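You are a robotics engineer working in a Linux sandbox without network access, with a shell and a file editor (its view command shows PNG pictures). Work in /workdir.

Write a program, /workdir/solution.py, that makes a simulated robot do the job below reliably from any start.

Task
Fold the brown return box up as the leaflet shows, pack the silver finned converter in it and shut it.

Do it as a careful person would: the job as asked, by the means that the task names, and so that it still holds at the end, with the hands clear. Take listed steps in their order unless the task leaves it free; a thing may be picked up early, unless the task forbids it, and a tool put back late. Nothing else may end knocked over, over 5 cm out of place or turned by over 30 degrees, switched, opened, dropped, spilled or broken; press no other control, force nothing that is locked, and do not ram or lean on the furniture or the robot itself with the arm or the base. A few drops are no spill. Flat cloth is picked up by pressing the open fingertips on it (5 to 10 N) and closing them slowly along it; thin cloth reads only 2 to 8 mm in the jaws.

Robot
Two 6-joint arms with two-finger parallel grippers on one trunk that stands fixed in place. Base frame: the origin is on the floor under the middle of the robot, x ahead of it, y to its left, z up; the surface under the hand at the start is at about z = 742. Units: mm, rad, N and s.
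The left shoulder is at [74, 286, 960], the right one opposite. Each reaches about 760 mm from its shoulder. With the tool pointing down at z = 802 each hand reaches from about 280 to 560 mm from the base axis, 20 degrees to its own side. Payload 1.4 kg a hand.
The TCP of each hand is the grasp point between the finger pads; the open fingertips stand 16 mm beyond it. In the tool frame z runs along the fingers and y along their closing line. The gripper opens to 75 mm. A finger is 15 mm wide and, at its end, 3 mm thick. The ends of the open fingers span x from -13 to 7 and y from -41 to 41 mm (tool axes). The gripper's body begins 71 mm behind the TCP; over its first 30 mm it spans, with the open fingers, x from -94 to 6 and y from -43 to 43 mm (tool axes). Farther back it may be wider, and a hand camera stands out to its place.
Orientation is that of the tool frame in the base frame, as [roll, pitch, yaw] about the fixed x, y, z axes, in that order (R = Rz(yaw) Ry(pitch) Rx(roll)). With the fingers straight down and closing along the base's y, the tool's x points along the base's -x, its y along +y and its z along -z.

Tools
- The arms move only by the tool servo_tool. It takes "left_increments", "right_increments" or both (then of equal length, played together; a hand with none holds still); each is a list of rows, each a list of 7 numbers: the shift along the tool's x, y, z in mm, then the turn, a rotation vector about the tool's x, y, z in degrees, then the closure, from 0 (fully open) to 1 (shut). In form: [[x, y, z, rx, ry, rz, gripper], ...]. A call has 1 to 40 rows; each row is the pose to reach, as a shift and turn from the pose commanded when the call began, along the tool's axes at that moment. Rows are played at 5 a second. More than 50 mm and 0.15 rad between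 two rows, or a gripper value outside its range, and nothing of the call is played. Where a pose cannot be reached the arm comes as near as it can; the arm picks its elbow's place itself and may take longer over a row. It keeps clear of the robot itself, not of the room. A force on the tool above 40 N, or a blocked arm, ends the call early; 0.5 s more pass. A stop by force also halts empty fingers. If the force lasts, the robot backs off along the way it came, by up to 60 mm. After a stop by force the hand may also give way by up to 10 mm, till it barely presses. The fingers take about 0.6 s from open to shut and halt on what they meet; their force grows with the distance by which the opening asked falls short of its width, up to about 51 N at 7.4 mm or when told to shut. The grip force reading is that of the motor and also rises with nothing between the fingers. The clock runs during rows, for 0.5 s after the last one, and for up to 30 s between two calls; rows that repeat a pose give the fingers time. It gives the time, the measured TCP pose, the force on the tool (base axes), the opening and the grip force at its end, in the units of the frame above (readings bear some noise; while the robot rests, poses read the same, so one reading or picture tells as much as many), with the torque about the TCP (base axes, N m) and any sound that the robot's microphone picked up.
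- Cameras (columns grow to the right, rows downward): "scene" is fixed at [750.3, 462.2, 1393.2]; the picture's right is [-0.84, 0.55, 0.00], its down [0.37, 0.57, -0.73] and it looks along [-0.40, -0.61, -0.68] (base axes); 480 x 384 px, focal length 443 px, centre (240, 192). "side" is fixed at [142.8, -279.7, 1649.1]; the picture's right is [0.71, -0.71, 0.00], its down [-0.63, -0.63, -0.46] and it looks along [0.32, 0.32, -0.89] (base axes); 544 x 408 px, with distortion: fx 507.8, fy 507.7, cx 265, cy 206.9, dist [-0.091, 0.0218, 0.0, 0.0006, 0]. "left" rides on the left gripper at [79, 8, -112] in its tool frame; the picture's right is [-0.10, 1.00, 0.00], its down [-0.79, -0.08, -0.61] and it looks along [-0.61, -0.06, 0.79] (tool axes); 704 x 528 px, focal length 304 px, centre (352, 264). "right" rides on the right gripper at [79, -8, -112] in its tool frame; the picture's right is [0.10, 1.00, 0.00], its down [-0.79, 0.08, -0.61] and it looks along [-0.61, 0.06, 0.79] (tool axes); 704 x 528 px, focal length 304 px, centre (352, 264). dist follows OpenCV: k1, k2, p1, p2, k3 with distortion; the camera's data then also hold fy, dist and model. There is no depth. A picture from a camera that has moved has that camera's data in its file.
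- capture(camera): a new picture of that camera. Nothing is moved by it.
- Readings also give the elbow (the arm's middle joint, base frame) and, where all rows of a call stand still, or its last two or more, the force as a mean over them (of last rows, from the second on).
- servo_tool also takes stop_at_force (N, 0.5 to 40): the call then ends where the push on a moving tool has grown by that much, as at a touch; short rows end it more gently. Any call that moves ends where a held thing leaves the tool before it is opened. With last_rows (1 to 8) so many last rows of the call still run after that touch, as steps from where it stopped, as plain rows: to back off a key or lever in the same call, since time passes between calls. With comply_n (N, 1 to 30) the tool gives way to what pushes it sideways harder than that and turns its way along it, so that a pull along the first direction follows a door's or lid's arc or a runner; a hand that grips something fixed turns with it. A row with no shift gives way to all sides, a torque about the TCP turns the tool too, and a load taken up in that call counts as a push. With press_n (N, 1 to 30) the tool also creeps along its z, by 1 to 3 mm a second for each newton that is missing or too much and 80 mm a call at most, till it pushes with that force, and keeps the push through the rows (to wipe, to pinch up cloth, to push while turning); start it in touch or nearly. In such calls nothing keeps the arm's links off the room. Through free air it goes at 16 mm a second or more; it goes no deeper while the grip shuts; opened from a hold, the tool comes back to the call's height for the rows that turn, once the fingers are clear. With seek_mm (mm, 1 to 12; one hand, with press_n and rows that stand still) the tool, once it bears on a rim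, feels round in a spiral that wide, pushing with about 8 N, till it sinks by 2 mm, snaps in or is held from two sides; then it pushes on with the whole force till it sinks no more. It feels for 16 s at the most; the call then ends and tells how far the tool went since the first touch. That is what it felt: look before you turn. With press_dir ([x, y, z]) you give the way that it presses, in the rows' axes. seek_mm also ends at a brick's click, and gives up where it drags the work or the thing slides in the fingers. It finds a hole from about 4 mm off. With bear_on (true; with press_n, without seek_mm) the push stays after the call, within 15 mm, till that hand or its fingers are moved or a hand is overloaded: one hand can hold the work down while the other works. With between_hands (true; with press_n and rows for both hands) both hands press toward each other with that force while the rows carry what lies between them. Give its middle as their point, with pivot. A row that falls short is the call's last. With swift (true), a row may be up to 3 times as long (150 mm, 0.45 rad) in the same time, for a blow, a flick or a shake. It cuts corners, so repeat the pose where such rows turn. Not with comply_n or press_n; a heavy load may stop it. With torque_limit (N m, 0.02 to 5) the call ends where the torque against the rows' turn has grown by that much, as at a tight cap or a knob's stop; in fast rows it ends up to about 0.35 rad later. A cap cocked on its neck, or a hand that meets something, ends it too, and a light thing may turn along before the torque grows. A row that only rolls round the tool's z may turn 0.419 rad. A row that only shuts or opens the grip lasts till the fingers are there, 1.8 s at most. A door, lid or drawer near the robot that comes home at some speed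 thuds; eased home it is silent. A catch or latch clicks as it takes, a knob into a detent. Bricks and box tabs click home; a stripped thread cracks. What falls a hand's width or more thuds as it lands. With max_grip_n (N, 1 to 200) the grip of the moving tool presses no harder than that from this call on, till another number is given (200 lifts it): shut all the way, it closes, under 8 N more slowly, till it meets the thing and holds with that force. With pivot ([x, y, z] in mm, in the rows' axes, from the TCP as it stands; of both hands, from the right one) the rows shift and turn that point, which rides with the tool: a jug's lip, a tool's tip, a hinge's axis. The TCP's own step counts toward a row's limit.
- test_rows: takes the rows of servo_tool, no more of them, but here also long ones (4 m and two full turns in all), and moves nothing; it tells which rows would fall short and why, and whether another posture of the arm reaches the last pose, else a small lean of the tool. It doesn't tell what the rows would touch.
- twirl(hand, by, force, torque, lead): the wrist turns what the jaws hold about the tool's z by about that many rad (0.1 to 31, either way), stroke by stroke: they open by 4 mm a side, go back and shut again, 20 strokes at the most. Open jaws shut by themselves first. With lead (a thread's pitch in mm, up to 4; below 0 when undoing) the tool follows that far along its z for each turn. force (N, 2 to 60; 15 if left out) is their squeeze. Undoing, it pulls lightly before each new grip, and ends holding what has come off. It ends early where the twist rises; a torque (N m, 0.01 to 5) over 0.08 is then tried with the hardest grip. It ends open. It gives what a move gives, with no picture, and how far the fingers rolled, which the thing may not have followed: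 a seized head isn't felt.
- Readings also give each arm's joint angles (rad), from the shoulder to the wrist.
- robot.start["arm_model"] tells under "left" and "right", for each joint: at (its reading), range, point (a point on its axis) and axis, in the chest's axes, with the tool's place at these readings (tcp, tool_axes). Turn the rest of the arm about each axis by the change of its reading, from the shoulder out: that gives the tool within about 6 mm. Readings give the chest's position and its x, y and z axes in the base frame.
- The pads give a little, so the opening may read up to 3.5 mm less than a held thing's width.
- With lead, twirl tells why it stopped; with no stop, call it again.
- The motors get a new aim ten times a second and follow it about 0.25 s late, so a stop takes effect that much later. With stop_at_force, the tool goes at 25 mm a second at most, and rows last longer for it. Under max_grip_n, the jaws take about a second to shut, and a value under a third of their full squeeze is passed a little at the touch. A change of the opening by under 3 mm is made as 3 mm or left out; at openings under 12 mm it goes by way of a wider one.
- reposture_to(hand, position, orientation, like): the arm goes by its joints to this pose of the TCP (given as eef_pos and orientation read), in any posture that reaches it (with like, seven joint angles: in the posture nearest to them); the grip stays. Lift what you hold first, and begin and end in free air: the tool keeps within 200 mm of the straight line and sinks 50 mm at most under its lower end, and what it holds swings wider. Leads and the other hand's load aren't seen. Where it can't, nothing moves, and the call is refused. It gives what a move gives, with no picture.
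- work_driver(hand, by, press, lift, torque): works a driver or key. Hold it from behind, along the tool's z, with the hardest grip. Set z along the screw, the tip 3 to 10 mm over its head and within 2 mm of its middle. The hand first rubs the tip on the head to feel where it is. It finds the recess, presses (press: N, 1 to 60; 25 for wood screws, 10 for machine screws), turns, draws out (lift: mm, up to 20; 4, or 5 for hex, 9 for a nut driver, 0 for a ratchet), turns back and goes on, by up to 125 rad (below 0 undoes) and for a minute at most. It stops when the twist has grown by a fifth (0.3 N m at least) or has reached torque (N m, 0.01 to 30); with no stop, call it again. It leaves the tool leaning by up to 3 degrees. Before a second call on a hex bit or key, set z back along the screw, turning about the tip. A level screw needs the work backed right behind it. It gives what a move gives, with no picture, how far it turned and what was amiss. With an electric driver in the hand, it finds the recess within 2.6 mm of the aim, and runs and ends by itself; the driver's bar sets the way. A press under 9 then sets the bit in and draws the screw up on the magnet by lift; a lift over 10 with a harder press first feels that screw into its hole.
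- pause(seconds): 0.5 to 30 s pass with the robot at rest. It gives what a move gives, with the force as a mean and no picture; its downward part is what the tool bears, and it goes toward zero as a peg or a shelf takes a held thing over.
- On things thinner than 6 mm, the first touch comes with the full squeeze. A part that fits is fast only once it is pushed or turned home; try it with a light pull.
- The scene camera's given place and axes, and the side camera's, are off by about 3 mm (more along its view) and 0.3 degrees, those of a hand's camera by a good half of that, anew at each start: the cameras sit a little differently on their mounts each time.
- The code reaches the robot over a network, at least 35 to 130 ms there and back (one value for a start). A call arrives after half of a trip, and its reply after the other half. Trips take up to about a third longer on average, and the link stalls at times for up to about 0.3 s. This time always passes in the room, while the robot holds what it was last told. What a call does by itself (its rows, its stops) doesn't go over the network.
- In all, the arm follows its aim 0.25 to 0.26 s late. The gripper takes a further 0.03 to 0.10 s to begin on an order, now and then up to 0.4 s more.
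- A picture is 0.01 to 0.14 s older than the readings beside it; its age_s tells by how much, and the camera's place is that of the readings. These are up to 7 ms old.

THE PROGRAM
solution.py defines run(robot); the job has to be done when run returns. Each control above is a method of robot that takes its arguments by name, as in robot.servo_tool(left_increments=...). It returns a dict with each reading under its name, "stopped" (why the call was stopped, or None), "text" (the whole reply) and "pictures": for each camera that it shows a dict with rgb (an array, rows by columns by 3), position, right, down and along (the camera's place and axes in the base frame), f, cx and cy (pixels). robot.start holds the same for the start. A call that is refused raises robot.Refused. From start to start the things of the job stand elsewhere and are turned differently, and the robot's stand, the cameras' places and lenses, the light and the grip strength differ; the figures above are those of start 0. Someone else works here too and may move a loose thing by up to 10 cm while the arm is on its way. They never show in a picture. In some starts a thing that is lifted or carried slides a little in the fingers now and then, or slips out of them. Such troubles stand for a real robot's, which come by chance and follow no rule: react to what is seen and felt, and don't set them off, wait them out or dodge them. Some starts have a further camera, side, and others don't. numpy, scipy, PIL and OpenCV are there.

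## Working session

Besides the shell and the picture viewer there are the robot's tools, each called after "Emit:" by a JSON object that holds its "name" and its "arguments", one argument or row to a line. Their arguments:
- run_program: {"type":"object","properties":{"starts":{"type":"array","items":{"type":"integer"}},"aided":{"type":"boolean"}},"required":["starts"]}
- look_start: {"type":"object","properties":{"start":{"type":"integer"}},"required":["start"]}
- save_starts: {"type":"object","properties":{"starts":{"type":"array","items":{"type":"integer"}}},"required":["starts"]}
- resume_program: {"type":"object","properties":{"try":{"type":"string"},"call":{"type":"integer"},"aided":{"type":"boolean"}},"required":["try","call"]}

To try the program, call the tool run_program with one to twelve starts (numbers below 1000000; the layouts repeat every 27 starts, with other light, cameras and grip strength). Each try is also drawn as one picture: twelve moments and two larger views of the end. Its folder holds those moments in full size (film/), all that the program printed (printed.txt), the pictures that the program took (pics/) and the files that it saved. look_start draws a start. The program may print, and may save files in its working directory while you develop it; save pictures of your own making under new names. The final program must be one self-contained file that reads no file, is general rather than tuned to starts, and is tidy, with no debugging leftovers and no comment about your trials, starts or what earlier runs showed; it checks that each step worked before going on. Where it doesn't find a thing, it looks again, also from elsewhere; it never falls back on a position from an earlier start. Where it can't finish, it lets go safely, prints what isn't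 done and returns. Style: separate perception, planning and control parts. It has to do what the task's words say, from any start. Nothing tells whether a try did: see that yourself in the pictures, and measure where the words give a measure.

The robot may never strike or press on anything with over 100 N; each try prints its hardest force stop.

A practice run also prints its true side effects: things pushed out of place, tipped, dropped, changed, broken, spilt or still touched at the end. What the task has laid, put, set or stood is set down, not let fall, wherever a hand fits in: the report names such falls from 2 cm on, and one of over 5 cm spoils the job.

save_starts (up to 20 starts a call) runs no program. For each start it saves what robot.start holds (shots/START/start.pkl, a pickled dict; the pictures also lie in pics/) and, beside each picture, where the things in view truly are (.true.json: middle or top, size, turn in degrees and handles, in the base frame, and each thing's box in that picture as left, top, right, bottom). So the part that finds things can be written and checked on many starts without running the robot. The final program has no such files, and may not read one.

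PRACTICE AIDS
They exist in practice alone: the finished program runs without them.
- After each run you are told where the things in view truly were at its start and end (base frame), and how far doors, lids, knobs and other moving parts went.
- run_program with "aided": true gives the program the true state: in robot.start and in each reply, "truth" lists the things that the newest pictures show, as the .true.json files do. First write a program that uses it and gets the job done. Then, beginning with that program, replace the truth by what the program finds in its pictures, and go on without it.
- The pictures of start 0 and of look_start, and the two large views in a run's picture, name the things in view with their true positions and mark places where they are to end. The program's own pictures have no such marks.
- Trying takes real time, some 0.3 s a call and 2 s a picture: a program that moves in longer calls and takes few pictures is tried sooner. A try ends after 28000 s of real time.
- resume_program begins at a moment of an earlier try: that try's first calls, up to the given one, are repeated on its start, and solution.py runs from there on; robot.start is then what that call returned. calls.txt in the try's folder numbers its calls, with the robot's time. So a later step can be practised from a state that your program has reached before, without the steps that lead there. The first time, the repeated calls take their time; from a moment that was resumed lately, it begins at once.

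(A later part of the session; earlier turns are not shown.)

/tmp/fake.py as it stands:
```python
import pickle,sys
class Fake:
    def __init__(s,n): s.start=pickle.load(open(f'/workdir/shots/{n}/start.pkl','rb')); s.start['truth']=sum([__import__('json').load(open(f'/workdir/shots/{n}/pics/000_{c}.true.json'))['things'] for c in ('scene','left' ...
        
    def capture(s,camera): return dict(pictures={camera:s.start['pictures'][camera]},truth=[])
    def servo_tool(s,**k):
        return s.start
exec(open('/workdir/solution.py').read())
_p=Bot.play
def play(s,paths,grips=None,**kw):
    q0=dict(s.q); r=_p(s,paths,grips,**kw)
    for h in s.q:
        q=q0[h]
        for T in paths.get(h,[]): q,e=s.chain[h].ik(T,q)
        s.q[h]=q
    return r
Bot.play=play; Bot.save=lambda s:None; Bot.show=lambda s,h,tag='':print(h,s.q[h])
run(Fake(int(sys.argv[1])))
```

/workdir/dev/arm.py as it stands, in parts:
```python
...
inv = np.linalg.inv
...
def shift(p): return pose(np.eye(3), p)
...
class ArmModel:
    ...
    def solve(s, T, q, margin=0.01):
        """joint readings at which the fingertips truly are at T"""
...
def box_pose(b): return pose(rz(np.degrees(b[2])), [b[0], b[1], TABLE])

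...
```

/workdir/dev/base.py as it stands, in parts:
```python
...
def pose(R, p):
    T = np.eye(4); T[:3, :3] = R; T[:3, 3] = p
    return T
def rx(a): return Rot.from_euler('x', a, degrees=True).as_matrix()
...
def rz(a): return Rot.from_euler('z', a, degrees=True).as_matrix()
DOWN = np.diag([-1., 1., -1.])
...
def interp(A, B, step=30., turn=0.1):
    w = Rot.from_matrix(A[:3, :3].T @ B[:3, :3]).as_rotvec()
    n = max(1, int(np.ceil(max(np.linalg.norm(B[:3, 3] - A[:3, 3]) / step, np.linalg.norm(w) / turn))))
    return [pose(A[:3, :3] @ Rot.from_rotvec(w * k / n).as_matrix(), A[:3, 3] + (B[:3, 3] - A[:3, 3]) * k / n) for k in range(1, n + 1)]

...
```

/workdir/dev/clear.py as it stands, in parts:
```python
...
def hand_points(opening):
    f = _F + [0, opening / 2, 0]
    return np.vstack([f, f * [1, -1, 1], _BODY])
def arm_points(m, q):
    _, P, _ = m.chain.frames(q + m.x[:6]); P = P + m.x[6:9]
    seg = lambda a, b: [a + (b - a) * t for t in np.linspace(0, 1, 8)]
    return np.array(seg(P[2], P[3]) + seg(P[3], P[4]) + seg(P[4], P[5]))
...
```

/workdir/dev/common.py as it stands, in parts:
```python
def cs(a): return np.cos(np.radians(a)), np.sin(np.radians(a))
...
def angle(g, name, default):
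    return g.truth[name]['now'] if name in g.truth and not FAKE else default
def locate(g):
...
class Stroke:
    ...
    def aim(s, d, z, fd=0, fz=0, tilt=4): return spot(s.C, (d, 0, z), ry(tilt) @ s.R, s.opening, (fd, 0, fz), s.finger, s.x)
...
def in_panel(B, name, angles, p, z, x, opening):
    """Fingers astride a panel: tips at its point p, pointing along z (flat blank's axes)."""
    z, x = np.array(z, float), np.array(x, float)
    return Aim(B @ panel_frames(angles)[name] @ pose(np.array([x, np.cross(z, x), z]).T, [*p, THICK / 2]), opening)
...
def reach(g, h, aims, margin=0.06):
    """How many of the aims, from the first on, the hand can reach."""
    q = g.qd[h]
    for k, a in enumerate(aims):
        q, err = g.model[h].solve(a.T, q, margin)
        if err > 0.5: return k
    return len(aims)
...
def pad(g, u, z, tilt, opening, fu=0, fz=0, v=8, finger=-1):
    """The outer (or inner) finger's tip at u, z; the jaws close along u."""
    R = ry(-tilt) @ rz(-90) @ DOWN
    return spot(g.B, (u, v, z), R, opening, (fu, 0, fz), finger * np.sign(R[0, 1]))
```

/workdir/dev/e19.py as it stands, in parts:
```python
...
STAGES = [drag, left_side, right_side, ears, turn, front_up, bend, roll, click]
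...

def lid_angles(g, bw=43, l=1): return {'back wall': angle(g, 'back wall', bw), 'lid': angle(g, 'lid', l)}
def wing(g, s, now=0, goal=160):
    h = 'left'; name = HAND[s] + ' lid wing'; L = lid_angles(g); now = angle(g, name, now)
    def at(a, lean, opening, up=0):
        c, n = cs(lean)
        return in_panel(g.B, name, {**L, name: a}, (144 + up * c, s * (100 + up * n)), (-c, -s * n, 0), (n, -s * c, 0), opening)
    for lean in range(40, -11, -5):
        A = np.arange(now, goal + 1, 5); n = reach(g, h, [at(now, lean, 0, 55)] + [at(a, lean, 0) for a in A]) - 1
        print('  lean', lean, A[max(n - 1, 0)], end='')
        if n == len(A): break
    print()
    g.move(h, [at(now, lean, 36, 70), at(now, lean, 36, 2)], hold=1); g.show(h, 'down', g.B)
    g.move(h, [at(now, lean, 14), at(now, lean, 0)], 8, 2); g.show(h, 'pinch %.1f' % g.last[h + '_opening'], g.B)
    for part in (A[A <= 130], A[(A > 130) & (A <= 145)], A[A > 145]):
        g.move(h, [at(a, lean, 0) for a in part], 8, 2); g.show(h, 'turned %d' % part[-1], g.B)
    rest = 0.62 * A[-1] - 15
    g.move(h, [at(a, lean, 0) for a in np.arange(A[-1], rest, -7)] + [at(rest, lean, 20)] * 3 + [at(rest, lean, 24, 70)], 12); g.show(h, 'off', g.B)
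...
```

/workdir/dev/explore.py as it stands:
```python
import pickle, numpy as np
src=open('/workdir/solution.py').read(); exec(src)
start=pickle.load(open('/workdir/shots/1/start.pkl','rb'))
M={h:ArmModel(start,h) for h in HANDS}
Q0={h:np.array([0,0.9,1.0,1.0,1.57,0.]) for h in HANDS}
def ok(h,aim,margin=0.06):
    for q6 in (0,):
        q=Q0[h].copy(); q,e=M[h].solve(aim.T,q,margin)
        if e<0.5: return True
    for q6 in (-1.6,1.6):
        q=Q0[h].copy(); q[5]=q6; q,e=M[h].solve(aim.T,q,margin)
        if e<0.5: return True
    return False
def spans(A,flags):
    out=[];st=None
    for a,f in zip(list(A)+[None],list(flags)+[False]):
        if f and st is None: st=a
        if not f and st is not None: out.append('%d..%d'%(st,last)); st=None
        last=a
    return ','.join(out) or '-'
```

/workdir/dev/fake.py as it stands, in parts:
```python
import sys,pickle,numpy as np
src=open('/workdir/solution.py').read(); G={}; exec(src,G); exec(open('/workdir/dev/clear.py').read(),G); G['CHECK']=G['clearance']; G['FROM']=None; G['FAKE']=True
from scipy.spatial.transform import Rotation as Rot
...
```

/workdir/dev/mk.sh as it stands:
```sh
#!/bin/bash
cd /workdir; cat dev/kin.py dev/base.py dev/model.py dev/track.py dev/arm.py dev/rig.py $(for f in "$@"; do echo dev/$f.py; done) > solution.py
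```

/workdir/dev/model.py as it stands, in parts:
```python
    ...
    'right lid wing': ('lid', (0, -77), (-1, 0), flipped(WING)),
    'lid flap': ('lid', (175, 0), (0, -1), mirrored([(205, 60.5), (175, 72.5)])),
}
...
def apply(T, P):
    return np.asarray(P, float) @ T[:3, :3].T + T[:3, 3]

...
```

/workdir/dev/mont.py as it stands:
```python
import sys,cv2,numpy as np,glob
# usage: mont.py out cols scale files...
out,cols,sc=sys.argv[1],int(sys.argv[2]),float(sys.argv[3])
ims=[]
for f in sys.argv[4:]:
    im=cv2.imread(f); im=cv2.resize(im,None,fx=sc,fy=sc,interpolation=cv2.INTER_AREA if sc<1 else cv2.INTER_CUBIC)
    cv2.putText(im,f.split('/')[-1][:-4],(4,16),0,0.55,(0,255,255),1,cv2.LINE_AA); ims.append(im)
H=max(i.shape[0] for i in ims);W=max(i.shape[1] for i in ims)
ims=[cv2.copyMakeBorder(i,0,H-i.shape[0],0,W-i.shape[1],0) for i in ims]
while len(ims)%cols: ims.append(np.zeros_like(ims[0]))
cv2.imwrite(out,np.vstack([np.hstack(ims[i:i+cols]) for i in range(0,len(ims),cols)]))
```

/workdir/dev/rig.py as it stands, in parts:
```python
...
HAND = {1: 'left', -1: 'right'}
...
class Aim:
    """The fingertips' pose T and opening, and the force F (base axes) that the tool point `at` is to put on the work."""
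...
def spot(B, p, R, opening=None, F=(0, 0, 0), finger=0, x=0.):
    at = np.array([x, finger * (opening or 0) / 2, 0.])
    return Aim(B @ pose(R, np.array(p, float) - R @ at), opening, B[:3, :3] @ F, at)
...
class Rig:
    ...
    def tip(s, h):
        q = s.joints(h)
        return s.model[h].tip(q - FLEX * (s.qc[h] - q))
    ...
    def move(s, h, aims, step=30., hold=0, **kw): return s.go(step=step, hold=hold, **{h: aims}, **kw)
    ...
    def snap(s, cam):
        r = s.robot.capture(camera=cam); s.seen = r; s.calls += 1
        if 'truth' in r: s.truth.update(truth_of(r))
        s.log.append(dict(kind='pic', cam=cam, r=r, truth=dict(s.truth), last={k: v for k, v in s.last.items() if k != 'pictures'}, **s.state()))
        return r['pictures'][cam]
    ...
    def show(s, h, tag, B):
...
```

```bash
cd /workdir/dev; python3 - <<'E'
s=open('e19.py').read()
s=s[:s.index('def wing(g')]
s+='''
def wing(g, s, now, goal, leans):
    h = 'left'; name = HAND[s] + ' lid wing'; L = lid_angles(g); now = angle(g, name, now)
    def at(a, lean, flip, opening, up=0):
        c, n = cs(lean)
        return in_panel(g.B, name, {**L, name: a}, (144 + up * c, s * (100 + up * n)), (-c, -s * n, 0), (flip * n, -flip * s * c, 0), opening)
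    def first(a, lean, flip, up):
        T = at(a, lean, flip, 0).T; return Aim(pose(T[:3, :3], at(now, lean, flip, 0).T[:3, 3] - T[:3, 2] * up), 36)
    runs = []
    for lean in leans:
        for flip in (1, -1):
            for skew in range(0, 36, 5):
                A = np.arange(now + skew, goal + 2.5, 5); n = reach(g, h, [first(A[0], lean, flip, 50)] + [at(a, lean, flip, 0) for a in A]) - 1
                if n > 0: runs.append((min(A[n - 1], 165 if flip > 0 else 125), lean, -skew, flip, A[:n])); break
    top, lean, _, flip, A = max(runs, key=lambda r: r[:4]); A = A[A <= top]; print('wing', s, 'lean', lean, 'flip', flip, A[0], A[-1])
    g.move(h, [first(A[0], lean, flip, 50), first(A[0], lean, flip, 2)], hold=1); g.show(h, 'down', g.B)
    g.move(h, [at(A[0], lean, flip, 14), at(A[0], lean, flip, 0)], 8, 2); g.show(h, 'pinch %.1f' % g.last[h + '_opening'], g.B)
    for part in (A[A <= 135], A[(A > 135) & (A <= 150)], A[A > 150]):
        if len(part): g.move(h, [at(a, lean, flip, 0) for a in part], 8, 2); g.show(h, 'turned %d' % part[-1], g.B)
    rest = 0.6 * (min(A[-1], 160) - 13)
    g.move(h, [at(a, lean, flip, 0) for a in np.arange(A[-1], rest, -7)] + [at(rest, lean, flip, 20)] * 3 + [at(rest, lean, flip, 24, 50)], 12); g.show(h, 'off', g.B)
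    return A[-1], rest
def wings(g):
    for s in (1, -1):
        top, rest = wing(g, s, 0, 165, (0, 10, 20, 30))
        if top < 155: wing(g, s, rest, 165, (20, 30, 40, 50))
    g.move('left', pad(g, 215, 150, -45, 75, 0, 0, 0, 0)); g.snap('left')
STAGES += [wings]
'''
open('e19.py','w').write(s)
E
cd ..; dev/mk.sh cal common e19 main; python3 dev/fake.py 1 2>&1 | sed -n '/== raise_lid/,$p' | grep -E '!!|Error|==|lean'
```

```text
== raise_lid call 152 t=381
wing 1 lean 30 flip 1 35.0 165.0
   !! call 153 {'shelf': 0}
   !! call 154 {'shelf': 0}
   !! call 155 {'shelf': 1}
wing -1 lean 0 flip 1 0.0 115.0
wing -1 lean 50 flip 1 86.19999999999999 151.2
   !! call 163 {'hands': -20}
   !! call 164 {'hands': -15}
   !! call 165 {'hands': -21}
RuntimeError: unreachable left row 26 of 27 err 9.4 q [ 0.41  0.97  0.78  1.53  1.63 -1.09] p [471.06 168.65 873.1 ]
```

```bash
cd /workdir; cat > /tmp/x2.py <<'E'
exec(open('/workdir/dev/explore.py').read()); exec(open('/workdir/dev/clear.py').read())
A=np.arange(0,171,10)
def sol(h,aim):
    for q6 in (0,-1.6,1.6):
        q=Q0[h].copy(); q[5]=q6; q,e=M[h].solve(aim.T,q,0.06)
        if e<0.5: return q
def good(aim,tree,ra):
    q=sol('left',aim)
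    if q is None: return False
    P=apply(aim.T,hand_points(30)); a=arm_points(M['left'],q)
    if np.hypot(np.maximum(P[:,0]-165,0),np.maximum(P[:,2]-855,0)).min()<15: return False
    return min(tree.query(P)[0].min(), tree.query(a)[0].min()-40, cKDTree(P).query(ra)[0].min()-40)>15
class G: pass
for (x0,y0,yaw) in ((400,40,110),(400,30,125),(410,10,140),(400,-20,125)):
  B=box_pose([x0,y0,np.radians(yaw)]); g=G(); g.B=B
  H=pad(g,-45.7,14,0,9,0,0,0,0); qr=sol('right',H)
  if qr is None: print(x0,y0,yaw,'no clamp'); continue
  tree=cKDTree(apply(H.T,hand_points(9))); ra=arm_points(M['right'],qr)
  for e in (43,):
    for s in (1,-1):
        row=[]
        for flip in (1,):
            for lean in (0,10,20,30,40):
                c,n=cs(lean)
                f=[good(in_panel(B,HAND[s]+' lid wing',{'back wall':e,HAND[s]+' lid wing':a},(144,s*100),(-c,-s*n,0),(flip*n,-flip*s*c,0),0),tree,ra) for a in A]
                row.append('l%d %s'%(lean,spans(A,f)))
        print(x0,y0,yaw,'e',e,'s',s,' | '.join(row))
  for e in (15,25,43):
    f=[good(in_panel(B,'lid flap',{'back wall':e,'lid flap':a},(188,0),(-1,0,0),(0,fl,0),0),tree,ra) for fl in (1,-1) for a in A]
    print('   flap e',e,spans(A,f[:18]),'|',spans(A,f[18:]))
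E
python3 /tmp/x2.py
```

```text
400 40 110 e 43 s 1 l0 40..170 | l10 40..170 | l20 50..170 | l30 50..170 | l40 50..170
400 40 110 e 43 s -1 l0 0..150 | l10 0..160 | l20 0..160 | l30 20..170 | l40 60..60,90..90,120..170
   flap e 15 0..100 | -
   flap e 25 0..90 | -
   flap e 43 0..70 | -
400 30 125 e 43 s 1 l0 50..60 | l10 50..70 | l20 50..170 | l30 50..170 | l40 50..170
400 30 125 e 43 s -1 l0 0..170 | l10 0..170 | l20 0..170 | l30 0..170 | l40 0..170
   flap e 15 50..100 | 60..100
   flap e 25 30..90 | 40..100
   flap e 43 0..70 | 0..70
410 10 140 e 43 s 1 l0 - | l10 - | l20 50..50,80..110,150..170 | l30 50..170 | l40 40..170
410 10 140 e 43 s -1 l0 0..170 | l10 0..170 | l20 0..170 | l30 0..170 | l40 0..170
   flap e 15 50..100 | 70..100
   flap e 25 30..90 | 60..90
   flap e 43 0..70 | 10..70
400 -20 125 e 43 s 1 l0 50..60 | l10 50..70 | l20 50..170 | l30 50..170 | l40 50..170
400 -20 125 e 43 s -1 l0 0..170 | l10 0..170 | l20 0..170 | l30 0..170 | l40 0..170
   flap e 15 50..100 | 60..100
   flap e 25 30..90 | 40..90
   flap e 43 0..70 | 0..70
```

```bash
cd /workdir/dev; python3 - <<'E'
s=open('e19.py').read()
s=s.replace("def wing(g, s, now, goal, leans):","def wing(g, s, now, goal, leans, flips):").replace("        for flip in (1, -1):\n            for skew in range(0, 36, 5)","        for flip in flips:\n            for skew in range(0, 36, 5)")
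s=s[:s.index('def wings(g)')]+'''def wings(g):
    top, rest = wing(g, 1, 0, 110, (0,), (-1,)); wing(g, 1, rest, 165, (30,), (1,))
    top, rest = wing(g, -1, 0, 110, (0,), (1,)); wing(g, -1, rest, 150, (25,), (1,))
    g.move('left', pad(g, 215, 150, -45, 75, 0, 0, 0, 0)); g.snap('left')
STAGES += [wings]
'''
open('e19.py','w').write(s)
E
cd ..; dev/mk.sh cal common e19 main; python3 dev/fake.py 1 2>&1 | sed -n '/== raise_lid/,$p' | grep -E '!!|Error|==|lean'
```

```text
== raise_lid call 152 t=381
wing 1 lean 0 flip -1 0.0 110.0
wing 1 lean 30 flip 1 58.199999999999996 163.2
RuntimeError: unreachable left row 10 of 30 err 34.0 q [-0.25 -0.1   2.81  0.29  0.79  2.05] p [292.01 202.21 860.14]
```

```bash
cd /workdir/dev; cat >> common.py <<'E'
def postures(g, h, aim, margin=0.06):
    out = []
    for q6 in (0, -1.6, 1.6):
        q, e = g.model[h].solve(aim.T, np.array([0, 0.9, 1.0, 1.0, 1.57, q6]), margin)
        if e < 0.5: return q
def reach(g, h, aims, margin=0.06):
    q = postures(g, h, aims[0], margin)
    if q is None: return 0
    for k, a in enumerate(aims):
        q, err = g.model[h].solve(a.T, q, margin)
        if err > 0.5: return k
    return len(aims)
def hop(g, h, aim, lift=40):
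    m = g.model[h]; a, b = g.qd[h], postures(g, h, aim); n = int(np.abs(b - a).max() / 0.1) + 3; o = g.now[h].opening
    g.play({h: [Aim(shift([0, 0, lift * np.sin(np.pi * t) ** 0.5]) @ m.tip(a + (b - a) * t), o + ((aim.opening or 0) - o) * t) for t in np.linspace(0, 0.9999, n)[1:]]})
E
python3 - <<'E'
s=open('e19.py').read()
s=s.replace("g.move(h, [first(A[0], lean, flip, 50), first(A[0], lean, flip, 2)], hold=1); g.show(h, 'down', g.B)\n    g.move(h, [at(A[0], lean","hop(g, h, first(A[0], lean, flip, 50)); g.move(h, [first(A[0], lean, flip, 2)], 12, 1); g.show(h, 'down', g.B)\n    g.move(h, [at(A[0], lean")
s=s.replace("g.move('left', pad(g, 215, 150, -45, 75, 0, 0, 0, 0)); g.snap('left')","hop(g, 'left', pad(g, 215, 150, -45, 75, 0, 0, 0, 0)); g.snap('left')")
open('e19.py','w').write(s)
E
cd ..; dev/mk.sh cal common e19 main; python3 dev/fake.py 1 2>&1 | sed -n '/== raise_lid/,$p' | grep -E '!!|Error|==|lean'
```

```text
(no output)
```

```bash
cd /workdir; python3 dev/fake.py 1 2>&1 | tail -5; sed -i 's/^def reach(g, h, aims, margin=0.06):\n    q = postures/XX/' dev/common.py; python3 - <<'E'
s=open('/workdir/dev/common.py').read()
i=s.rindex('def reach(')
s=s[:i]+s[i:].replace('def reach(','def reach2(')
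open('/workdir/dev/common.py','w').write(s)
s=open('/workdir/dev/e19.py').read()
i=s.index('def wing(g')
s=s[:i]+s[i:].replace('reach(g','reach2(g')
open('/workdir/dev/e19.py','w').write(s)
E
dev/mk.sh cal common e19 main; python3 dev/fake.py 1 2>&1 | sed -n '/== raise_lid/,$p' | grep -E '!!|Error|==|lean'
```

```text
  File "<string>", line 483, in move
  File "<string>", line 482, in go
  File "<string>", line 438, in play
  File "<string>", line 430, in plan
RuntimeError: unreachable left row 5 of 30 err 19.7 q [ 0.76  0.24  2.23  0.72  1.78 -2.05] p [322.8  144.51 816.17]
== raise_lid call 152 t=381
wing 1 lean 0 flip -1 0.0 110.0
wing 1 lean 30 flip 1 58.199999999999996 163.2
wing -1 lean 0 flip 1 0.0 110.0
wing -1 lean 25 flip 1 73.19999999999999 138.2
   !! call 171 {'joint': 2}
   !! call 172 {'hands': 15}
   !! call 176 {'hands': 14}
   !! call 177 {'joint': 2}
== wings call 178 t=460
```

Emit:
{"name": "resume_program", "arguments": {
  "try": "054_start1",
  "call": 140,
  "aided": true
}}

```text
start 1: the program crashed; ended at 393 s after 6 calls; force stops 0; side effects: pk box front is still touched; pk box inner is still touched; picture: runs/055_start1/film.png
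truly, at the start (base frame, mm): brown return box middle [386.0, 92.0, 741.0], turned -77.0 degrees; silver finned converter middle [328.0, -132.0, 752.0], turned 17.0 degrees; brown return box inside top [387.0, 93.0, 743.0], turned -77.0 degrees; brown return box left side middle [364.0, 191.0, 741.0], turned to 0.0 degrees (shut 90.0, open 0.0); brown return box left front ear middle [296.0, 175.0, 741.0], turned to -0.0 degrees (shut 90.0, open 0.0); brown return box right front ear middle [340.0, -21.0, 741.0], turned to -0.0 degrees (shut 90.0, open 0.0); brown return box left back ear middle [430.0, 205.0, 741.0], turned to 0.0 degrees (shut 90.0, open 0.0); brown return box front wall middle [319.0, 77.0, 741.0], turned to -0.0 degrees (shut 90.0, open 0.0); brown return box wall top middle [297.0, 73.0, 741.0], turned to -0.0 degrees (shut 90.0, open 0.0); brown return box back wall middle [452.0, 107.0, 741.0], turned to 0.0 degrees (shut 90.0, open 0.0); brown return box inner wall middle [276.0, 68.0, 741.0], turned to 0.0 degrees (shut 90.0, open 0.0); brown return box right side middle [408.0, -6.0, 741.0], turned to 0.0 degrees (shut 90.0, open 0.0); brown return box left lid wing middle [497.0, 209.0, 741.0], turned to 0.0 degrees (shut 90.0, open 0.0); brown return box lid middle [514.0, 121.0, 741.0], turned to 0.0 degrees (shut 90.0, open 0.0); burnt fan middle [279.0, -280.0, 754.0], turned -96.0 degrees; tray middle [410.0, -260.0, 754.0], turned -90.0 degrees
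truly, at the end (base frame, mm): brown return box middle [392.0, 50.0, 741.0], turned 7.0 degrees; silver finned converter middle [328.0, -130.0, 752.0], turned 19.0 degrees; brown return box inside top [392.0, 51.0, 743.0], turned 7.0 degrees; brown return box front wall middle [398.0, 1.0, 761.0], turned to 90.3 degrees (shut 90.0, open 0.0); brown return box inner wall middle [397.0, 7.0, 760.0], turned to 86.6 degrees (shut 90.0, open 0.0); brown return box wall top middle [397.0, 5.0, 779.0], turned to 94.2 degrees (shut 90.0, open 0.0); brown return box left front ear middle [340.0, -3.0, 761.0], turned to 89.7 degrees (shut 90.0, open 0.0); brown return box right side middle [473.0, 59.0, 761.0], turned to 89.6 degrees (shut 90.0, open 0.0); brown return box left side middle [311.0, 40.0, 761.0], turned to 89.6 degrees (shut 90.0, open 0.0); brown return box left back ear middle [327.0, 89.0, 760.0], turned to 87.8 degrees (shut 90.0, open 0.0); brown return box right back ear middle [446.0, 104.0, 760.0], turned to 84.2 degrees (shut 90.0, open 0.0); brown return box back wall middle [384.0, 114.0, 752.0], turned to 34.9 degrees (shut 90.0, open 0.0); brown return box left lid wing middle [293.0, 152.0, 797.0], turned to 49.1 degrees (shut 90.0, open 0.0); brown return box lid middle [378.0, 166.0, 787.0], turned to -1.5 degrees (shut 90.0, open 0.0); brown return box lid flap middle [372.0, 216.0, 817.0], turned to -10.5 degrees (shut 90.0, open 0.0); brown return box right lid wing middle [467.0, 179.0, 789.0], turned to 0.2 degrees (shut 90.0, open 0.0)
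truly, parts that move: brown return box left side turns from 90 (shut) to 0 (open) degrees: 0 at the start, 0 to 89.7 on the way, 89.6 at the end; brown return box left front ear turns from 90 (shut) to 0 (open) degrees: -0 at the start, -0 to 90.3 on the way, 89.7 at the end; brown return box right front ear turns from 90 (shut) to 0 (open) degrees: -0 at the start, -0 to -0 on the way, -0 at the end; brown return box left back ear turns from 90 (shut) to 0 (open) degrees: 0 at the start, -53.3 to 161.1 on the way, 87.8 at the end; brown return box front wall turns from 90 (shut) to 0 (open) degrees: -0 at the start, -0 to 90.6 on the way, 90.3 at the end; brown return box wall top turns from 90 (shut) to 0 (open) degrees: -0 at the start, -0 to 94.7 on the way, 94.2 at the end; brown return box back wall turns from 90 (shut) to 0 (open) degrees: 0 at the start, 0 to 90.7 on the way, 34.9 at the end; brown return box inner wall turns from 90 (shut) to 0 (open) degrees: 0 at the start, 0 to 96.6 on the way, 86.6 at the end
wing 1 lean 0 flip -1 0.4 100.4
down l 119.5 98.1 70.4 F -2.3 0.1 -2.4 |ls=90 rs=90 lfe=90 rfe=90 lbe=88 rbe=85 fw=90 bw=42 wt=94 iw=86 l=1 lf=1| 383 50 99 0
pinch 2.2 l 118.3 97.6 68.3 F -1.7 0.3 -1.7 || 
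turned 100 l 110.4 76.5 71.3 F -4.0 -2.3 0.8 |llw=96 bw=39 l=-11 lf=-25| 384 45 101 1
off l 142.5 94.3 110.9 F 1.4 -0.2 1.5 |llw=49 bw=35 l=-2 lf=-10| 392 50 97 0
wing 1 lean 30 flip 1 49.1 164.1
  NOTE left hand out of reach, approached as far as the arm can: row 17 (row 17: the arm would meet the robot's body; short by 3.0 mm and 0.105 rad)
Traceback (most recent call last):
  File "solution.py", line 840, in run
    f(g); print('==', f.__name__, 'call', g.calls, 't=%.0f' % g.last['time_s'])
    ~^^^
  File "solution.py", line 822, in wings
    top, rest = wing(g, 1, 0, 110, (0,), (-1,)); wing(g, 1, rest, 165, (30,), (1,))
                                                 ~~~~^^^^^^^^^^^^^^^^^^^^^^^^^^^^^^
  File "solution.py", line 814, in wing
    hop(g, h, first(A[0], lean, flip, 50)); g.move(h, [first(A[0], lean, flip, 2)], 12, 1); g.show(h, 'down', g.B)
    ~~~^^^^^^^^^^^^^^^^^^^^^^^^^^^^^^^^^^^
  File "solution.py", line 671, in hop
    g.play({h: [Aim(shift([0, 0, lift * np.sin(np.pi * t) ** 0.5]) @ m.tip(a + (b - a) * t), o + ((aim.opening or 0) - o) * t) for t in np.linspace(0, 0.9999, n)[1:]]})
    ~~~~~~^^^^^^^^^^^^^^^^^^^^^^^^^^^^^^^^^^^^^^^^^^^^^^^^^^^^^^^^^^^^^^^^^^^^^^^^^^^^^^^^^^^^^^^^^^^^^^^^^^^^^^^^^^^^^^^^^^^^^^^^^^^^^^^^^^^^^^^^^^^^^^^^^^^^^^^^^^^^^^
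  File "solution.py", line 461, in play
    if 'out of reach' in s.last['text'] or (s.last['stopped'] and 'stop_at_force' not in kw): raise RuntimeError('call cut short')
                                                                                              ^^^^^^^^^^^^^^^^^^^^^^^^^^^^^^^^^^^^
RuntimeError: call cut short
```

```bash
cd /workdir; tail -3 runs/055_start1/calls.txt | cut -c1-300; python3 - <<'E'
import pickle,numpy as np
L=pickle.load(open('/workdir/runs/055_start1/log.pkl','rb'))['log']
for l in L[-2:]: print(l['r']['left_eef_pos'], l['r']['left_orientation'], l['r']['left_joint angles'], l['r']['left_elbow'])
E
python3 dev/mont.py v/a.png 2 1.3 start0/pics/000_side.png shots/1/pics/000_scene.png
```

```text
144 383.6 s servo_tool
145 388.4 s servo_tool
146 392.9 s servo_tool
[265.8, 187.1, 858.9] [-2.649, -0.626, -2.227] [-0.143, 0.168, 0.0, 2.525, 0.506, 0.796, 0.909] [123.0, 309.1, 1220.0]
[224.6, 185.7, 878.0] [-2.552, 0.044, -3.068] [0.098, -0.201, 0.0, 2.541, 0.644, 0.998, 0.204] [28.0, 303.0, 1219.1]
```

View /workdir/runs/055_start1/film.png

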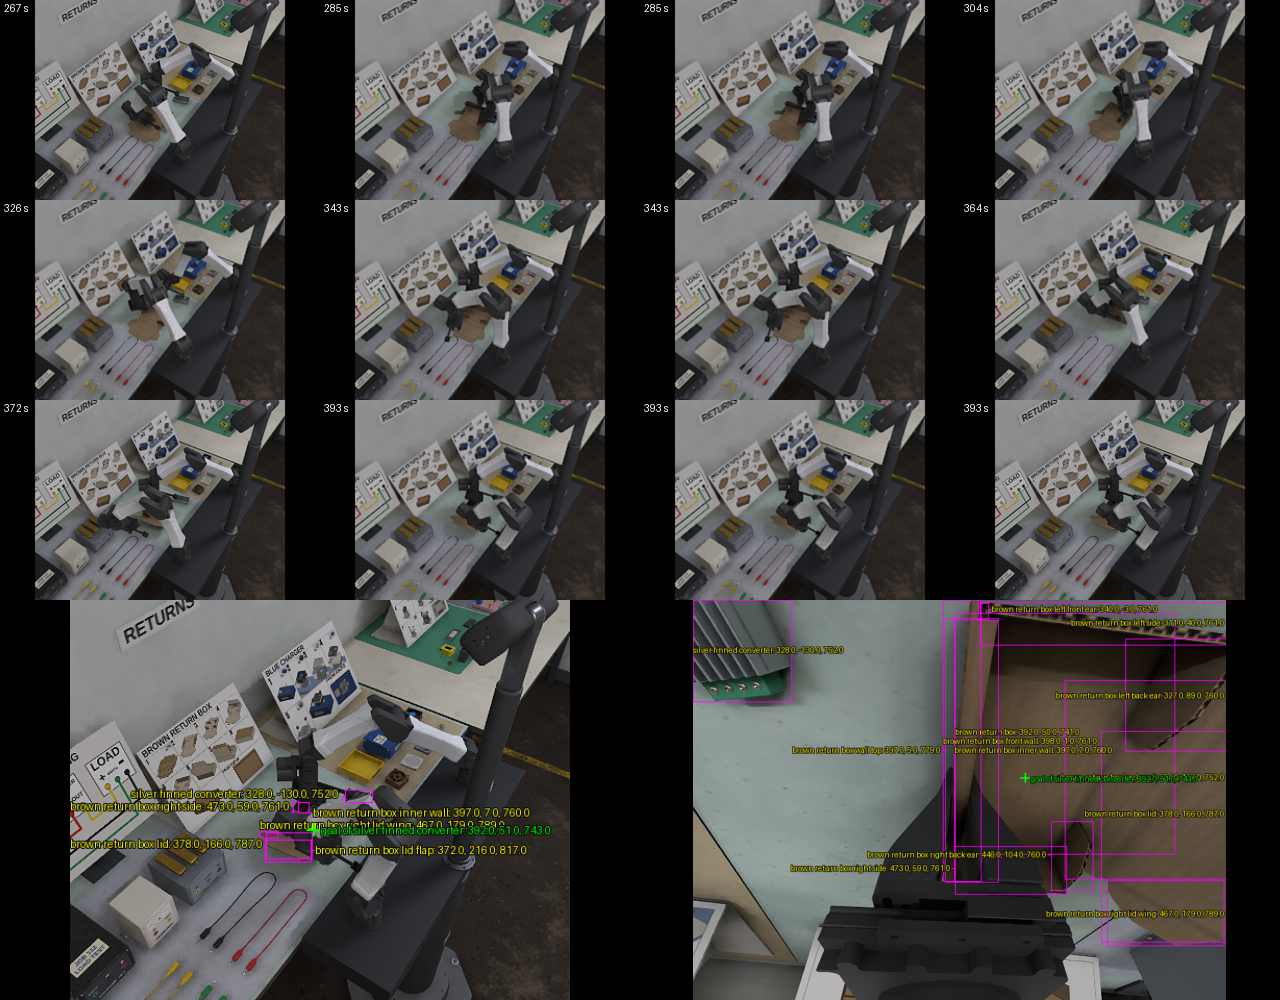

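```bash
cd /workdir; cat > /tmp/x3.py <<'E'
exec(open('/tmp/x2.py').read().split('for (x0,y0,yaw)')[0])
import sys
A=np.arange(0,166,15)
for yaw in (90,105,120,135,150,165):
  for x0,y0 in ((380,60),(380,10),(430,60),(430,10),(470,10),(470,-30)):
    B=box_pose([x0,y0,np.radians(yaw)]); g=G(); g.B=B
    for lean_c in (0,15,30):
        H=spot(B,(-45.7,30,14),rx(-lean_c)@rz(-90)@DOWN,9); qr=sol('right',H)
        if qr is not None: break
    if qr is None: print(x0,y0,yaw,'no clamp'); continue
    tree=cKDTree(apply(H.T,hand_points(9))); ra=arm_points(M['right'],qr)
    row=[]
    for s in (1,-1):
        for lean in (15,30):
            c,n=cs(lean)
            f=[good(in_panel(B,HAND[s]+' lid wing',{'back wall':43,HAND[s]+' lid wing':a},(144,s*100),(-c,-s*n,0),(n,-s*c,0),0),tree,ra) for a in A]
            row.append('s%d l%d %s'%(s,lean,spans(A,f)))
    print(x0,y0,yaw,'c',lean_c,' | '.join(row))
E
python3 /tmp/x3.py
```

```text
380 60 90 c 0 s1 l15 45..165 | s1 l30 60..165 | s-1 l15 30..120 | s-1 l30 60..105,135..135
380 10 90 c 0 s1 l15 45..165 | s1 l30 60..165 | s-1 l15 30..135 | s-1 l30 60..150
430 60 90 c 0 s1 l15 45..165 | s1 l30 30..165 | s-1 l15 60..120 | s-1 l30 75..135
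430 10 90 c 0 s1 l15 30..165 | s1 l30 15..165 | s-1 l15 60..135 | s-1 l30 75..150
470 10 90 c 0 s1 l15 45..165 | s1 l30 30..135 | s-1 l15 90..135 | s-1 l30 90..150
470 -30 90 c 0 s1 l15 30..165 | s1 l30 15..135 | s-1 l15 90..135 | s-1 l30 105..150
380 60 105 c 0 s1 l15 60..165 | s1 l30 60..165 | s-1 l15 0..150 | s-1 l30 30..165
380 10 105 c 0 s1 l15 60..165 | s1 l30 60..165 | s-1 l15 0..150 | s-1 l30 30..165
430 60 105 c 0 s1 l15 30..165 | s1 l30 45..165 | s-1 l15 0..150 | s-1 l30 60..150
430 10 105 c 0 s1 l15 30..165 | s1 l30 45..165 | s-1 l15 0..150 | s-1 l30 60..165
470 10 105 c 0 s1 l15 15..165 | s1 l30 0..165 | s-1 l15 30..150 | s-1 l30 75..165
470 -30 105 c 0 s1 l15 0..165 | s1 l30 0..165 | s-1 l15 0..0,30..165 | s-1 l30 75..165
380 60 120 c 0 s1 l15 60..60 | s1 l30 60..165 | s-1 l15 0..165 | s-1 l30 0..165
380 10 120 c 0 s1 l15 60..60 | s1 l30 60..165 | s-1 l15 0..165 | s-1 l30 0..165
430 60 120 c 0 s1 l15 45..165 | s1 l30 45..165 | s-1 l15 0..165 | s-1 l30 0..165
430 10 120 c 0 s1 l15 45..165 | s1 l30 45..165 | s-1 l15 0..165 | s-1 l30 0..165
470 10 120 c 0 s1 l15 15..165 | s1 l30 15..165 | s-1 l15 0..165 | s-1 l30 0..165
470 -30 120 c 0 s1 l15 15..165 | s1 l30 15..165 | s-1 l15 0..165 | s-1 l30 0..165
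380 60 135 c 0 s1 l15 - | s1 l30 60..165 | s-1 l15 0..165 | s-1 l30 0..165
380 10 135 c 0 s1 l15 - | s1 l30 60..165 | s-1 l15 0..165 | s-1 l30 0..165
430 60 135 c 0 s1 l15 45..165 | s1 l30 45..165 | s-1 l15 0..165 | s-1 l30 0..165
430 10 135 c 0 s1 l15 45..165 | s1 l30 45..165 | s-1 l15 0..165 | s-1 l30 0..165
470 10 135 c 15 s1 l15 15..165 | s1 l30 15..165 | s-1 l15 0..165 | s-1 l30 0..165
470 -30 135 c 0 s1 l15 15..165 | s1 l30 15..165 | s-1 l15 0..165 | s-1 l30 0..165
380 60 150 c 0 s1 l15 - | s1 l30 60..165 | s-1 l15 0..165 | s-1 l30 0..165
380 10 150 c 0 s1 l15 - | s1 l30 60..165 | s-1 l15 0..165 | s-1 l30 0..165
430 60 150 c 15 s1 l15 30..45 | s1 l30 30..165 | s-1 l15 0..165 | s-1 l30 0..165
430 10 150 c 0 s1 l15 30..45 | s1 l30 30..165 | s-1 l15 0..165 | s-1 l30 0..165
470 10 150 c 15 s1 l15 0..165 | s1 l30 15..165 | s-1 l15 0..165 | s-1 l30 0..165
470 -30 150 c 0 s1 l15 0..165 | s1 l30 15..30,90..165 | s-1 l15 0..165 | s-1 l30 0..165
380 60 165 c 0 s1 l15 - | s1 l30 45..45,90..165 | s-1 l15 - | s-1 l30 0..150
380 10 165 c 0 s1 l15 - | s1 l30 45..165 | s-1 l15 - | s-1 l30 0..150
430 60 165 c 15 s1 l15 15..30,165..165 | s1 l30 15..165 | s-1 l15 0..165 | s-1 l30 0..165
430 10 165 c 0 s1 l15 15..30,165..165 | s1 l30 15..30,105..165 | s-1 l15 0..165 | s-1 l30 0..165
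470 10 165 c 15 s1 l15 0..165 | s1 l30 0..45,90..165 | s-1 l15 0..165 | s-1 l30 0..165
470 -30 165 c 0 s1 l15 0..15,120..165 | s1 l30 0..0,120..165 | s-1 l15 0..165 | s-1 l30 0..165
```

```bash
cd /workdir/dev; python3 - <<'E'
s=open('e19.py').read()
s=s.replace("for skew in range(0, 36, 5):","for skew in range(least, 51, 5):").replace("def wing(g, s, now, goal, leans, flips):","def wing(g, s, now, goal, leans, flips, least=0):").replace("* up), 36)","* up), 44)")
s=s[:s.index('def wings(g)')]+'''def shift_box(g, goal):
    h = 'right'; H = g.now[h]; B = box_pose([*goal[:2], np.radians(goal[2])]); T = B @ inv(g.B) @ H.T
    g.move(h, [Aim(shift([0, 0, 4]) @ H.T, 0), Aim(shift([0, 0, 4]) @ T, 0), Aim(T, 0, (0, 0, -10))], 10, 2, turn=0.06); g.B = B; locate(g); g.show(h, 'moved', g.B)
def wings(g):
    shift_box(g, (455, 15, 120))
    wing(g, 1, 0, 165, (25,), (1,), 25); wing(g, -1, 0, 165, (25,), (1,))
    hop(g, 'left', pad(g, 215, 150, -45, 75, 0, 0, 0, 0)); g.snap('left')
STAGES += [wings]
'''
open('e19.py','w').write(s)
E
cd ..; dev/mk.sh cal common e19 main; python3 dev/fake.py 1 2>&1 | sed -n '/== raise_lid/,$p' | grep -E '!!|Error|==|lean'
```

```text
== raise_lid call 152 t=381
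RuntimeError: unreachable right row 9 of 15 err 4.9 q [0.62 1.37 0.43 1.34 1.62 0.16] p [461.24 -15.69 758.  ]
```

```bash
cd /workdir; sed -i 's/(455, 15, 120)/(445, -10, 118)/; s/(25,), (1,), 25)/(25,), (1,), 35)/' dev/e19.py; dev/mk.sh cal common e19 main; python3 dev/fake.py 1 2>&1 | sed -n '/== raise_lid/,$p' | grep -E '!!|Error|==|lean'
```

```text
== raise_lid call 152 t=381
wing 1 lean 25 flip 1 35.0 165.0
wing -1 lean 25 flip 1 0.0 165.0
== wings call 169 t=436
```

Emit:
{"name": "resume_program", "arguments": {
  "try": "054_start1",
  "call": 140,
  "aided": true
}}

```text
start 1: the program ran to its end; ended at 428 s after 17 calls; force stops 0; side effects: pk box front is still touched; pk box inner is still touched; picture: runs/056_start1/film.png
truly, at the start (base frame, mm): brown return box middle [386.0, 92.0, 741.0], turned -77.0 degrees; silver finned converter middle [328.0, -132.0, 752.0], turned 17.0 degrees; brown return box inside top [387.0, 93.0, 743.0], turned -77.0 degrees; brown return box left side middle [364.0, 191.0, 741.0], turned to 0.0 degrees (shut 90.0, open 0.0); brown return box left front ear middle [296.0, 175.0, 741.0], turned to -0.0 degrees (shut 90.0, open 0.0); brown return box right front ear middle [340.0, -21.0, 741.0], turned to -0.0 degrees (shut 90.0, open 0.0); brown return box left back ear middle [430.0, 205.0, 741.0], turned to 0.0 degrees (shut 90.0, open 0.0); brown return box front wall middle [319.0, 77.0, 741.0], turned to -0.0 degrees (shut 90.0, open 0.0); brown return box wall top middle [297.0, 73.0, 741.0], turned to -0.0 degrees (shut 90.0, open 0.0); brown return box back wall middle [452.0, 107.0, 741.0], turned to 0.0 degrees (shut 90.0, open 0.0); brown return box inner wall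 middle [276.0, 68.0, 741.0], turned to 0.0 degrees (shut 90.0, open 0.0); brown return box right side middle [408.0, -6.0, 741.0], turned to 0.0 degrees (shut 90.0, open 0.0); brown return box left lid wing middle [497.0, 209.0, 741.0], turned to 0.0 degrees (shut 90.0, open 0.0); brown return box lid middle [514.0, 121.0, 741.0], turned to 0.0 degrees (shut 90.0, open 0.0); burnt fan middle [279.0, -280.0, 754.0], turned -96.0 degrees; tray middle [410.0, -260.0, 754.0], turned -90.0 degrees
truly, at the end (base frame, mm): brown return box middle [441.0, -8.0, 742.0], turned 27.0 degrees; silver finned converter middle [328.0, -130.0, 752.0], turned 19.0 degrees; brown return box inside top [440.0, -7.0, 743.0], turned 27.0 degrees; brown return box front wall middle [463.0, -52.0, 761.0], turned to 89.4 degrees (shut 90.0, open 0.0); brown return box inner wall middle [460.0, -46.0, 760.0], turned to 86.5 degrees (shut 90.0, open 0.0); brown return box wall top middle [462.0, -49.0, 779.0], turned to 94.3 degrees (shut 90.0, open 0.0); brown return box left front ear middle [410.0, -75.0, 761.0], turned to 89.5 degrees (shut 90.0, open 0.0); brown return box right side middle [514.0, 29.0, 761.0], turned to 89.5 degrees (shut 90.0, open 0.0); brown return box left side middle [368.0, -45.0, 761.0], turned to 89.5 degrees (shut 90.0, open 0.0); brown return box lid flap middle [367.0, 137.0, 825.0], turned to -1.4 degrees (shut 90.0, open 0.0); brown return box left back ear middle [367.0, 6.0, 761.0], turned to 87.7 degrees (shut 90.0, open 0.0); brown return box right back ear middle [473.0, 62.0, 761.0], turned to 84.2 degrees (shut 90.0, open 0.0); brown return box back wall middle [412.0, 49.0, 753.0], turned to 35.7 degrees (shut 90.0, open 0.0); brown return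 box lid middle [389.0, 95.0, 790.0], turned to 0.7 degrees (shut 90.0, open 0.0); brown return box left lid wing middle [322.0, 54.0, 802.0], turned to 83.9 degrees (shut 90.0, open 0.0); brown return box right lid wing middle [461.0, 125.0, 802.0], turned to 84.2 degrees (shut 90.0, open 0.0)
truly, parts that move: brown return box left side turns from 90 (shut) to 0 (open) degrees: 0 at the start, 0 to 89.7 on the way, 89.5 at the end; brown return box left front ear turns from 90 (shut) to 0 (open) degrees: -0 at the start, -0 to 89.5 on the way, 89.5 at the end; brown return box right front ear turns from 90 (shut) to 0 (open) degrees: -0 at the start, -0 to -0 on the way, -0 at the end; brown return box left back ear turns from 90 (shut) to 0 (open) degrees: 0 at the start, 0 to 87.8 on the way, 87.7 at the end; brown return box front wall turns from 90 (shut) to 0 (open) degrees: -0 at the start, -0 to 89.6 on the way, 89.4 at the end; brown return box wall top turns from 90 (shut) to 0 (open) degrees: -0 at the start, -0 to 94.3 on the way, 94.3 at the end; brown return box back wall turns from 90 (shut) to 0 (open) degrees: 0 at the start, 0 to 42.5 on the way, 35.7 at the end; brown return box inner wall turns from 90 (shut) to 0 (open) degrees: 0 at the start, 0 to 86.5 on the way, 86.5 at the end
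moved r -45.4 -0.9 12.3 F -0.3 0.3 -6.2 |ls=90 rs=90 lfe=90 rfe=90 lbe=88 rbe=85 fw=90 bw=42 wt=94 iw=86 lf=1| 440 -7 118 0
wing 1 lean 25 flip 1 35.4 160.4
down l 122.6 101.4 66.7 F -1.6 -1.2 -2.7 || 
pinch 1.7 l 112.3 96.8 74.9 F -0.3 -0.4 -0.8 |llw=34 bw=39 l=4| 
turned 130 l 106.6 59.0 80.3 F -0.2 0.8 0.3 |llw=127 bw=40 l=2| 439 -7 118 0
turned 145 l 109.6 54.5 76.8 F -0.7 0.9 -0.2 |llw=142| 439 -8 118 0
turned 160 l 113.1 51.5 72.1 F -0.6 0.8 0.4 |llw=156 l=1 lf=-6| 439 -8 119 0
off l 123.1 79.2 126.6 F 0.2 0.0 1.0 |llw=84 lf=-1| 
wing -1 lean 25 flip 1 0.2 160.2
down l 125.3 -101.6 66.4 F -0.9 0.2 -0.4 || 439 -8 118 0
pinch 1.7 l 125.2 -101.6 65.8 F -1.7 0.4 -0.9 |l=-0| 
turned 130 l 113.3 -60.6 78.6 F -2.3 -3.1 -4.1 |rlw=128 bw=33 l=6| 440 -8 118 0
turned 145 l 116.3 -56.8 74.0 F -2.0 -2.7 -2.6 |rlw=143 bw=32| 441 -8 117 0
turned 160 l 120.2 -54.4 68.7 F -1.9 -2.2 -1.3 |rlw=157 bw=34 l=5 lf=-5| 
off l 130.2 -78.7 121.9 F -0.2 0.1 0.6 |rlw=84 bw=36 l=1 lf=-1| 
== wings call 157 t=428
```

```bash
cd /workdir
python3 - <<'E'
import pickle
s=pickle.load(open('/workdir/shots/1/start.pkl','rb'))
for t in s['truth']:
    if 'conv' in t['name']: print(t)
E
cat > /tmp/x4.py <<'E'
exec(open('/tmp/x2.py').read().split('for (x0,y0,yaw)')[0])
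A=np.arange(0,156,10)
for yaw in (70,80,90,100):
  for x0,y0 in ((350,50),(390,50),(390,0),(430,0)):
    B=box_pose([x0,y0,np.radians(yaw)]); g=G(); g.B=B
    H=pad(g,-35,41,70,0,0,0,-10,0); qr=sol('right',H)
    if qr is None: print(x0,y0,yaw,'no bar'); continue
    tree=cKDTree(apply(H.T,hand_points(0))); ra=arm_points(M['right'],qr)
    row=[]
    for v in (0,40,-40):
        f=[good(in_panel(B,'lid flap',{'back wall':np.interp(a,[0,40,100],[38,36,6]),'lid flap':a},(188,v),(-1,0,0),(0,1,0),0),tree,ra) for a in A]
        row.append('v%d %s'%(v,spans(A,f)))
    print(x0,y0,yaw,' | '.join(row))
E
python3 /tmp/x4.py
```

```text
350 50 70 v0 0..150 | v40 0..140 | v-40 10..150
390 50 70 v0 10..150 | v40 0..140 | v-40 20..140
390 0 70 v0 0..140 | v40 0..140 | v-40 20..120
430 0 70 v0 20..130 | v40 0..140 | v-40 -
350 50 80 v0 0..140 | v40 0..140 | v-40 0..140
390 50 80 v0 0..140 | v40 0..140 | v-40 0..130
390 0 80 v0 0..130 | v40 0..140 | v-40 0..120
430 0 80 v0 0..120 | v40 0..130 | v-40 0..110
350 50 90 v0 0..140 | v40 0..140 | v-40 0..130
390 50 90 v0 0..130 | v40 0..140 | v-40 0..130
390 0 90 v0 0..130 | v40 0..130 | v-40 0..120
430 0 90 v0 0..120 | v40 0..130 | v-40 0..110
350 50 100 v0 0..140 | v40 0..140 | v-40 0..130
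390 50 100 v0 0..130 | v40 0..130 | v-40 0..130
390 0 100 v0 0..120 | v40 0..130 | v-40 0..120
430 0 100 v0 0..120 | v40 0..120 | v-40 0..110Traceback (most recent call last):
  File "<stdin>", line 3, in <module>
KeyError: 'truth'
```

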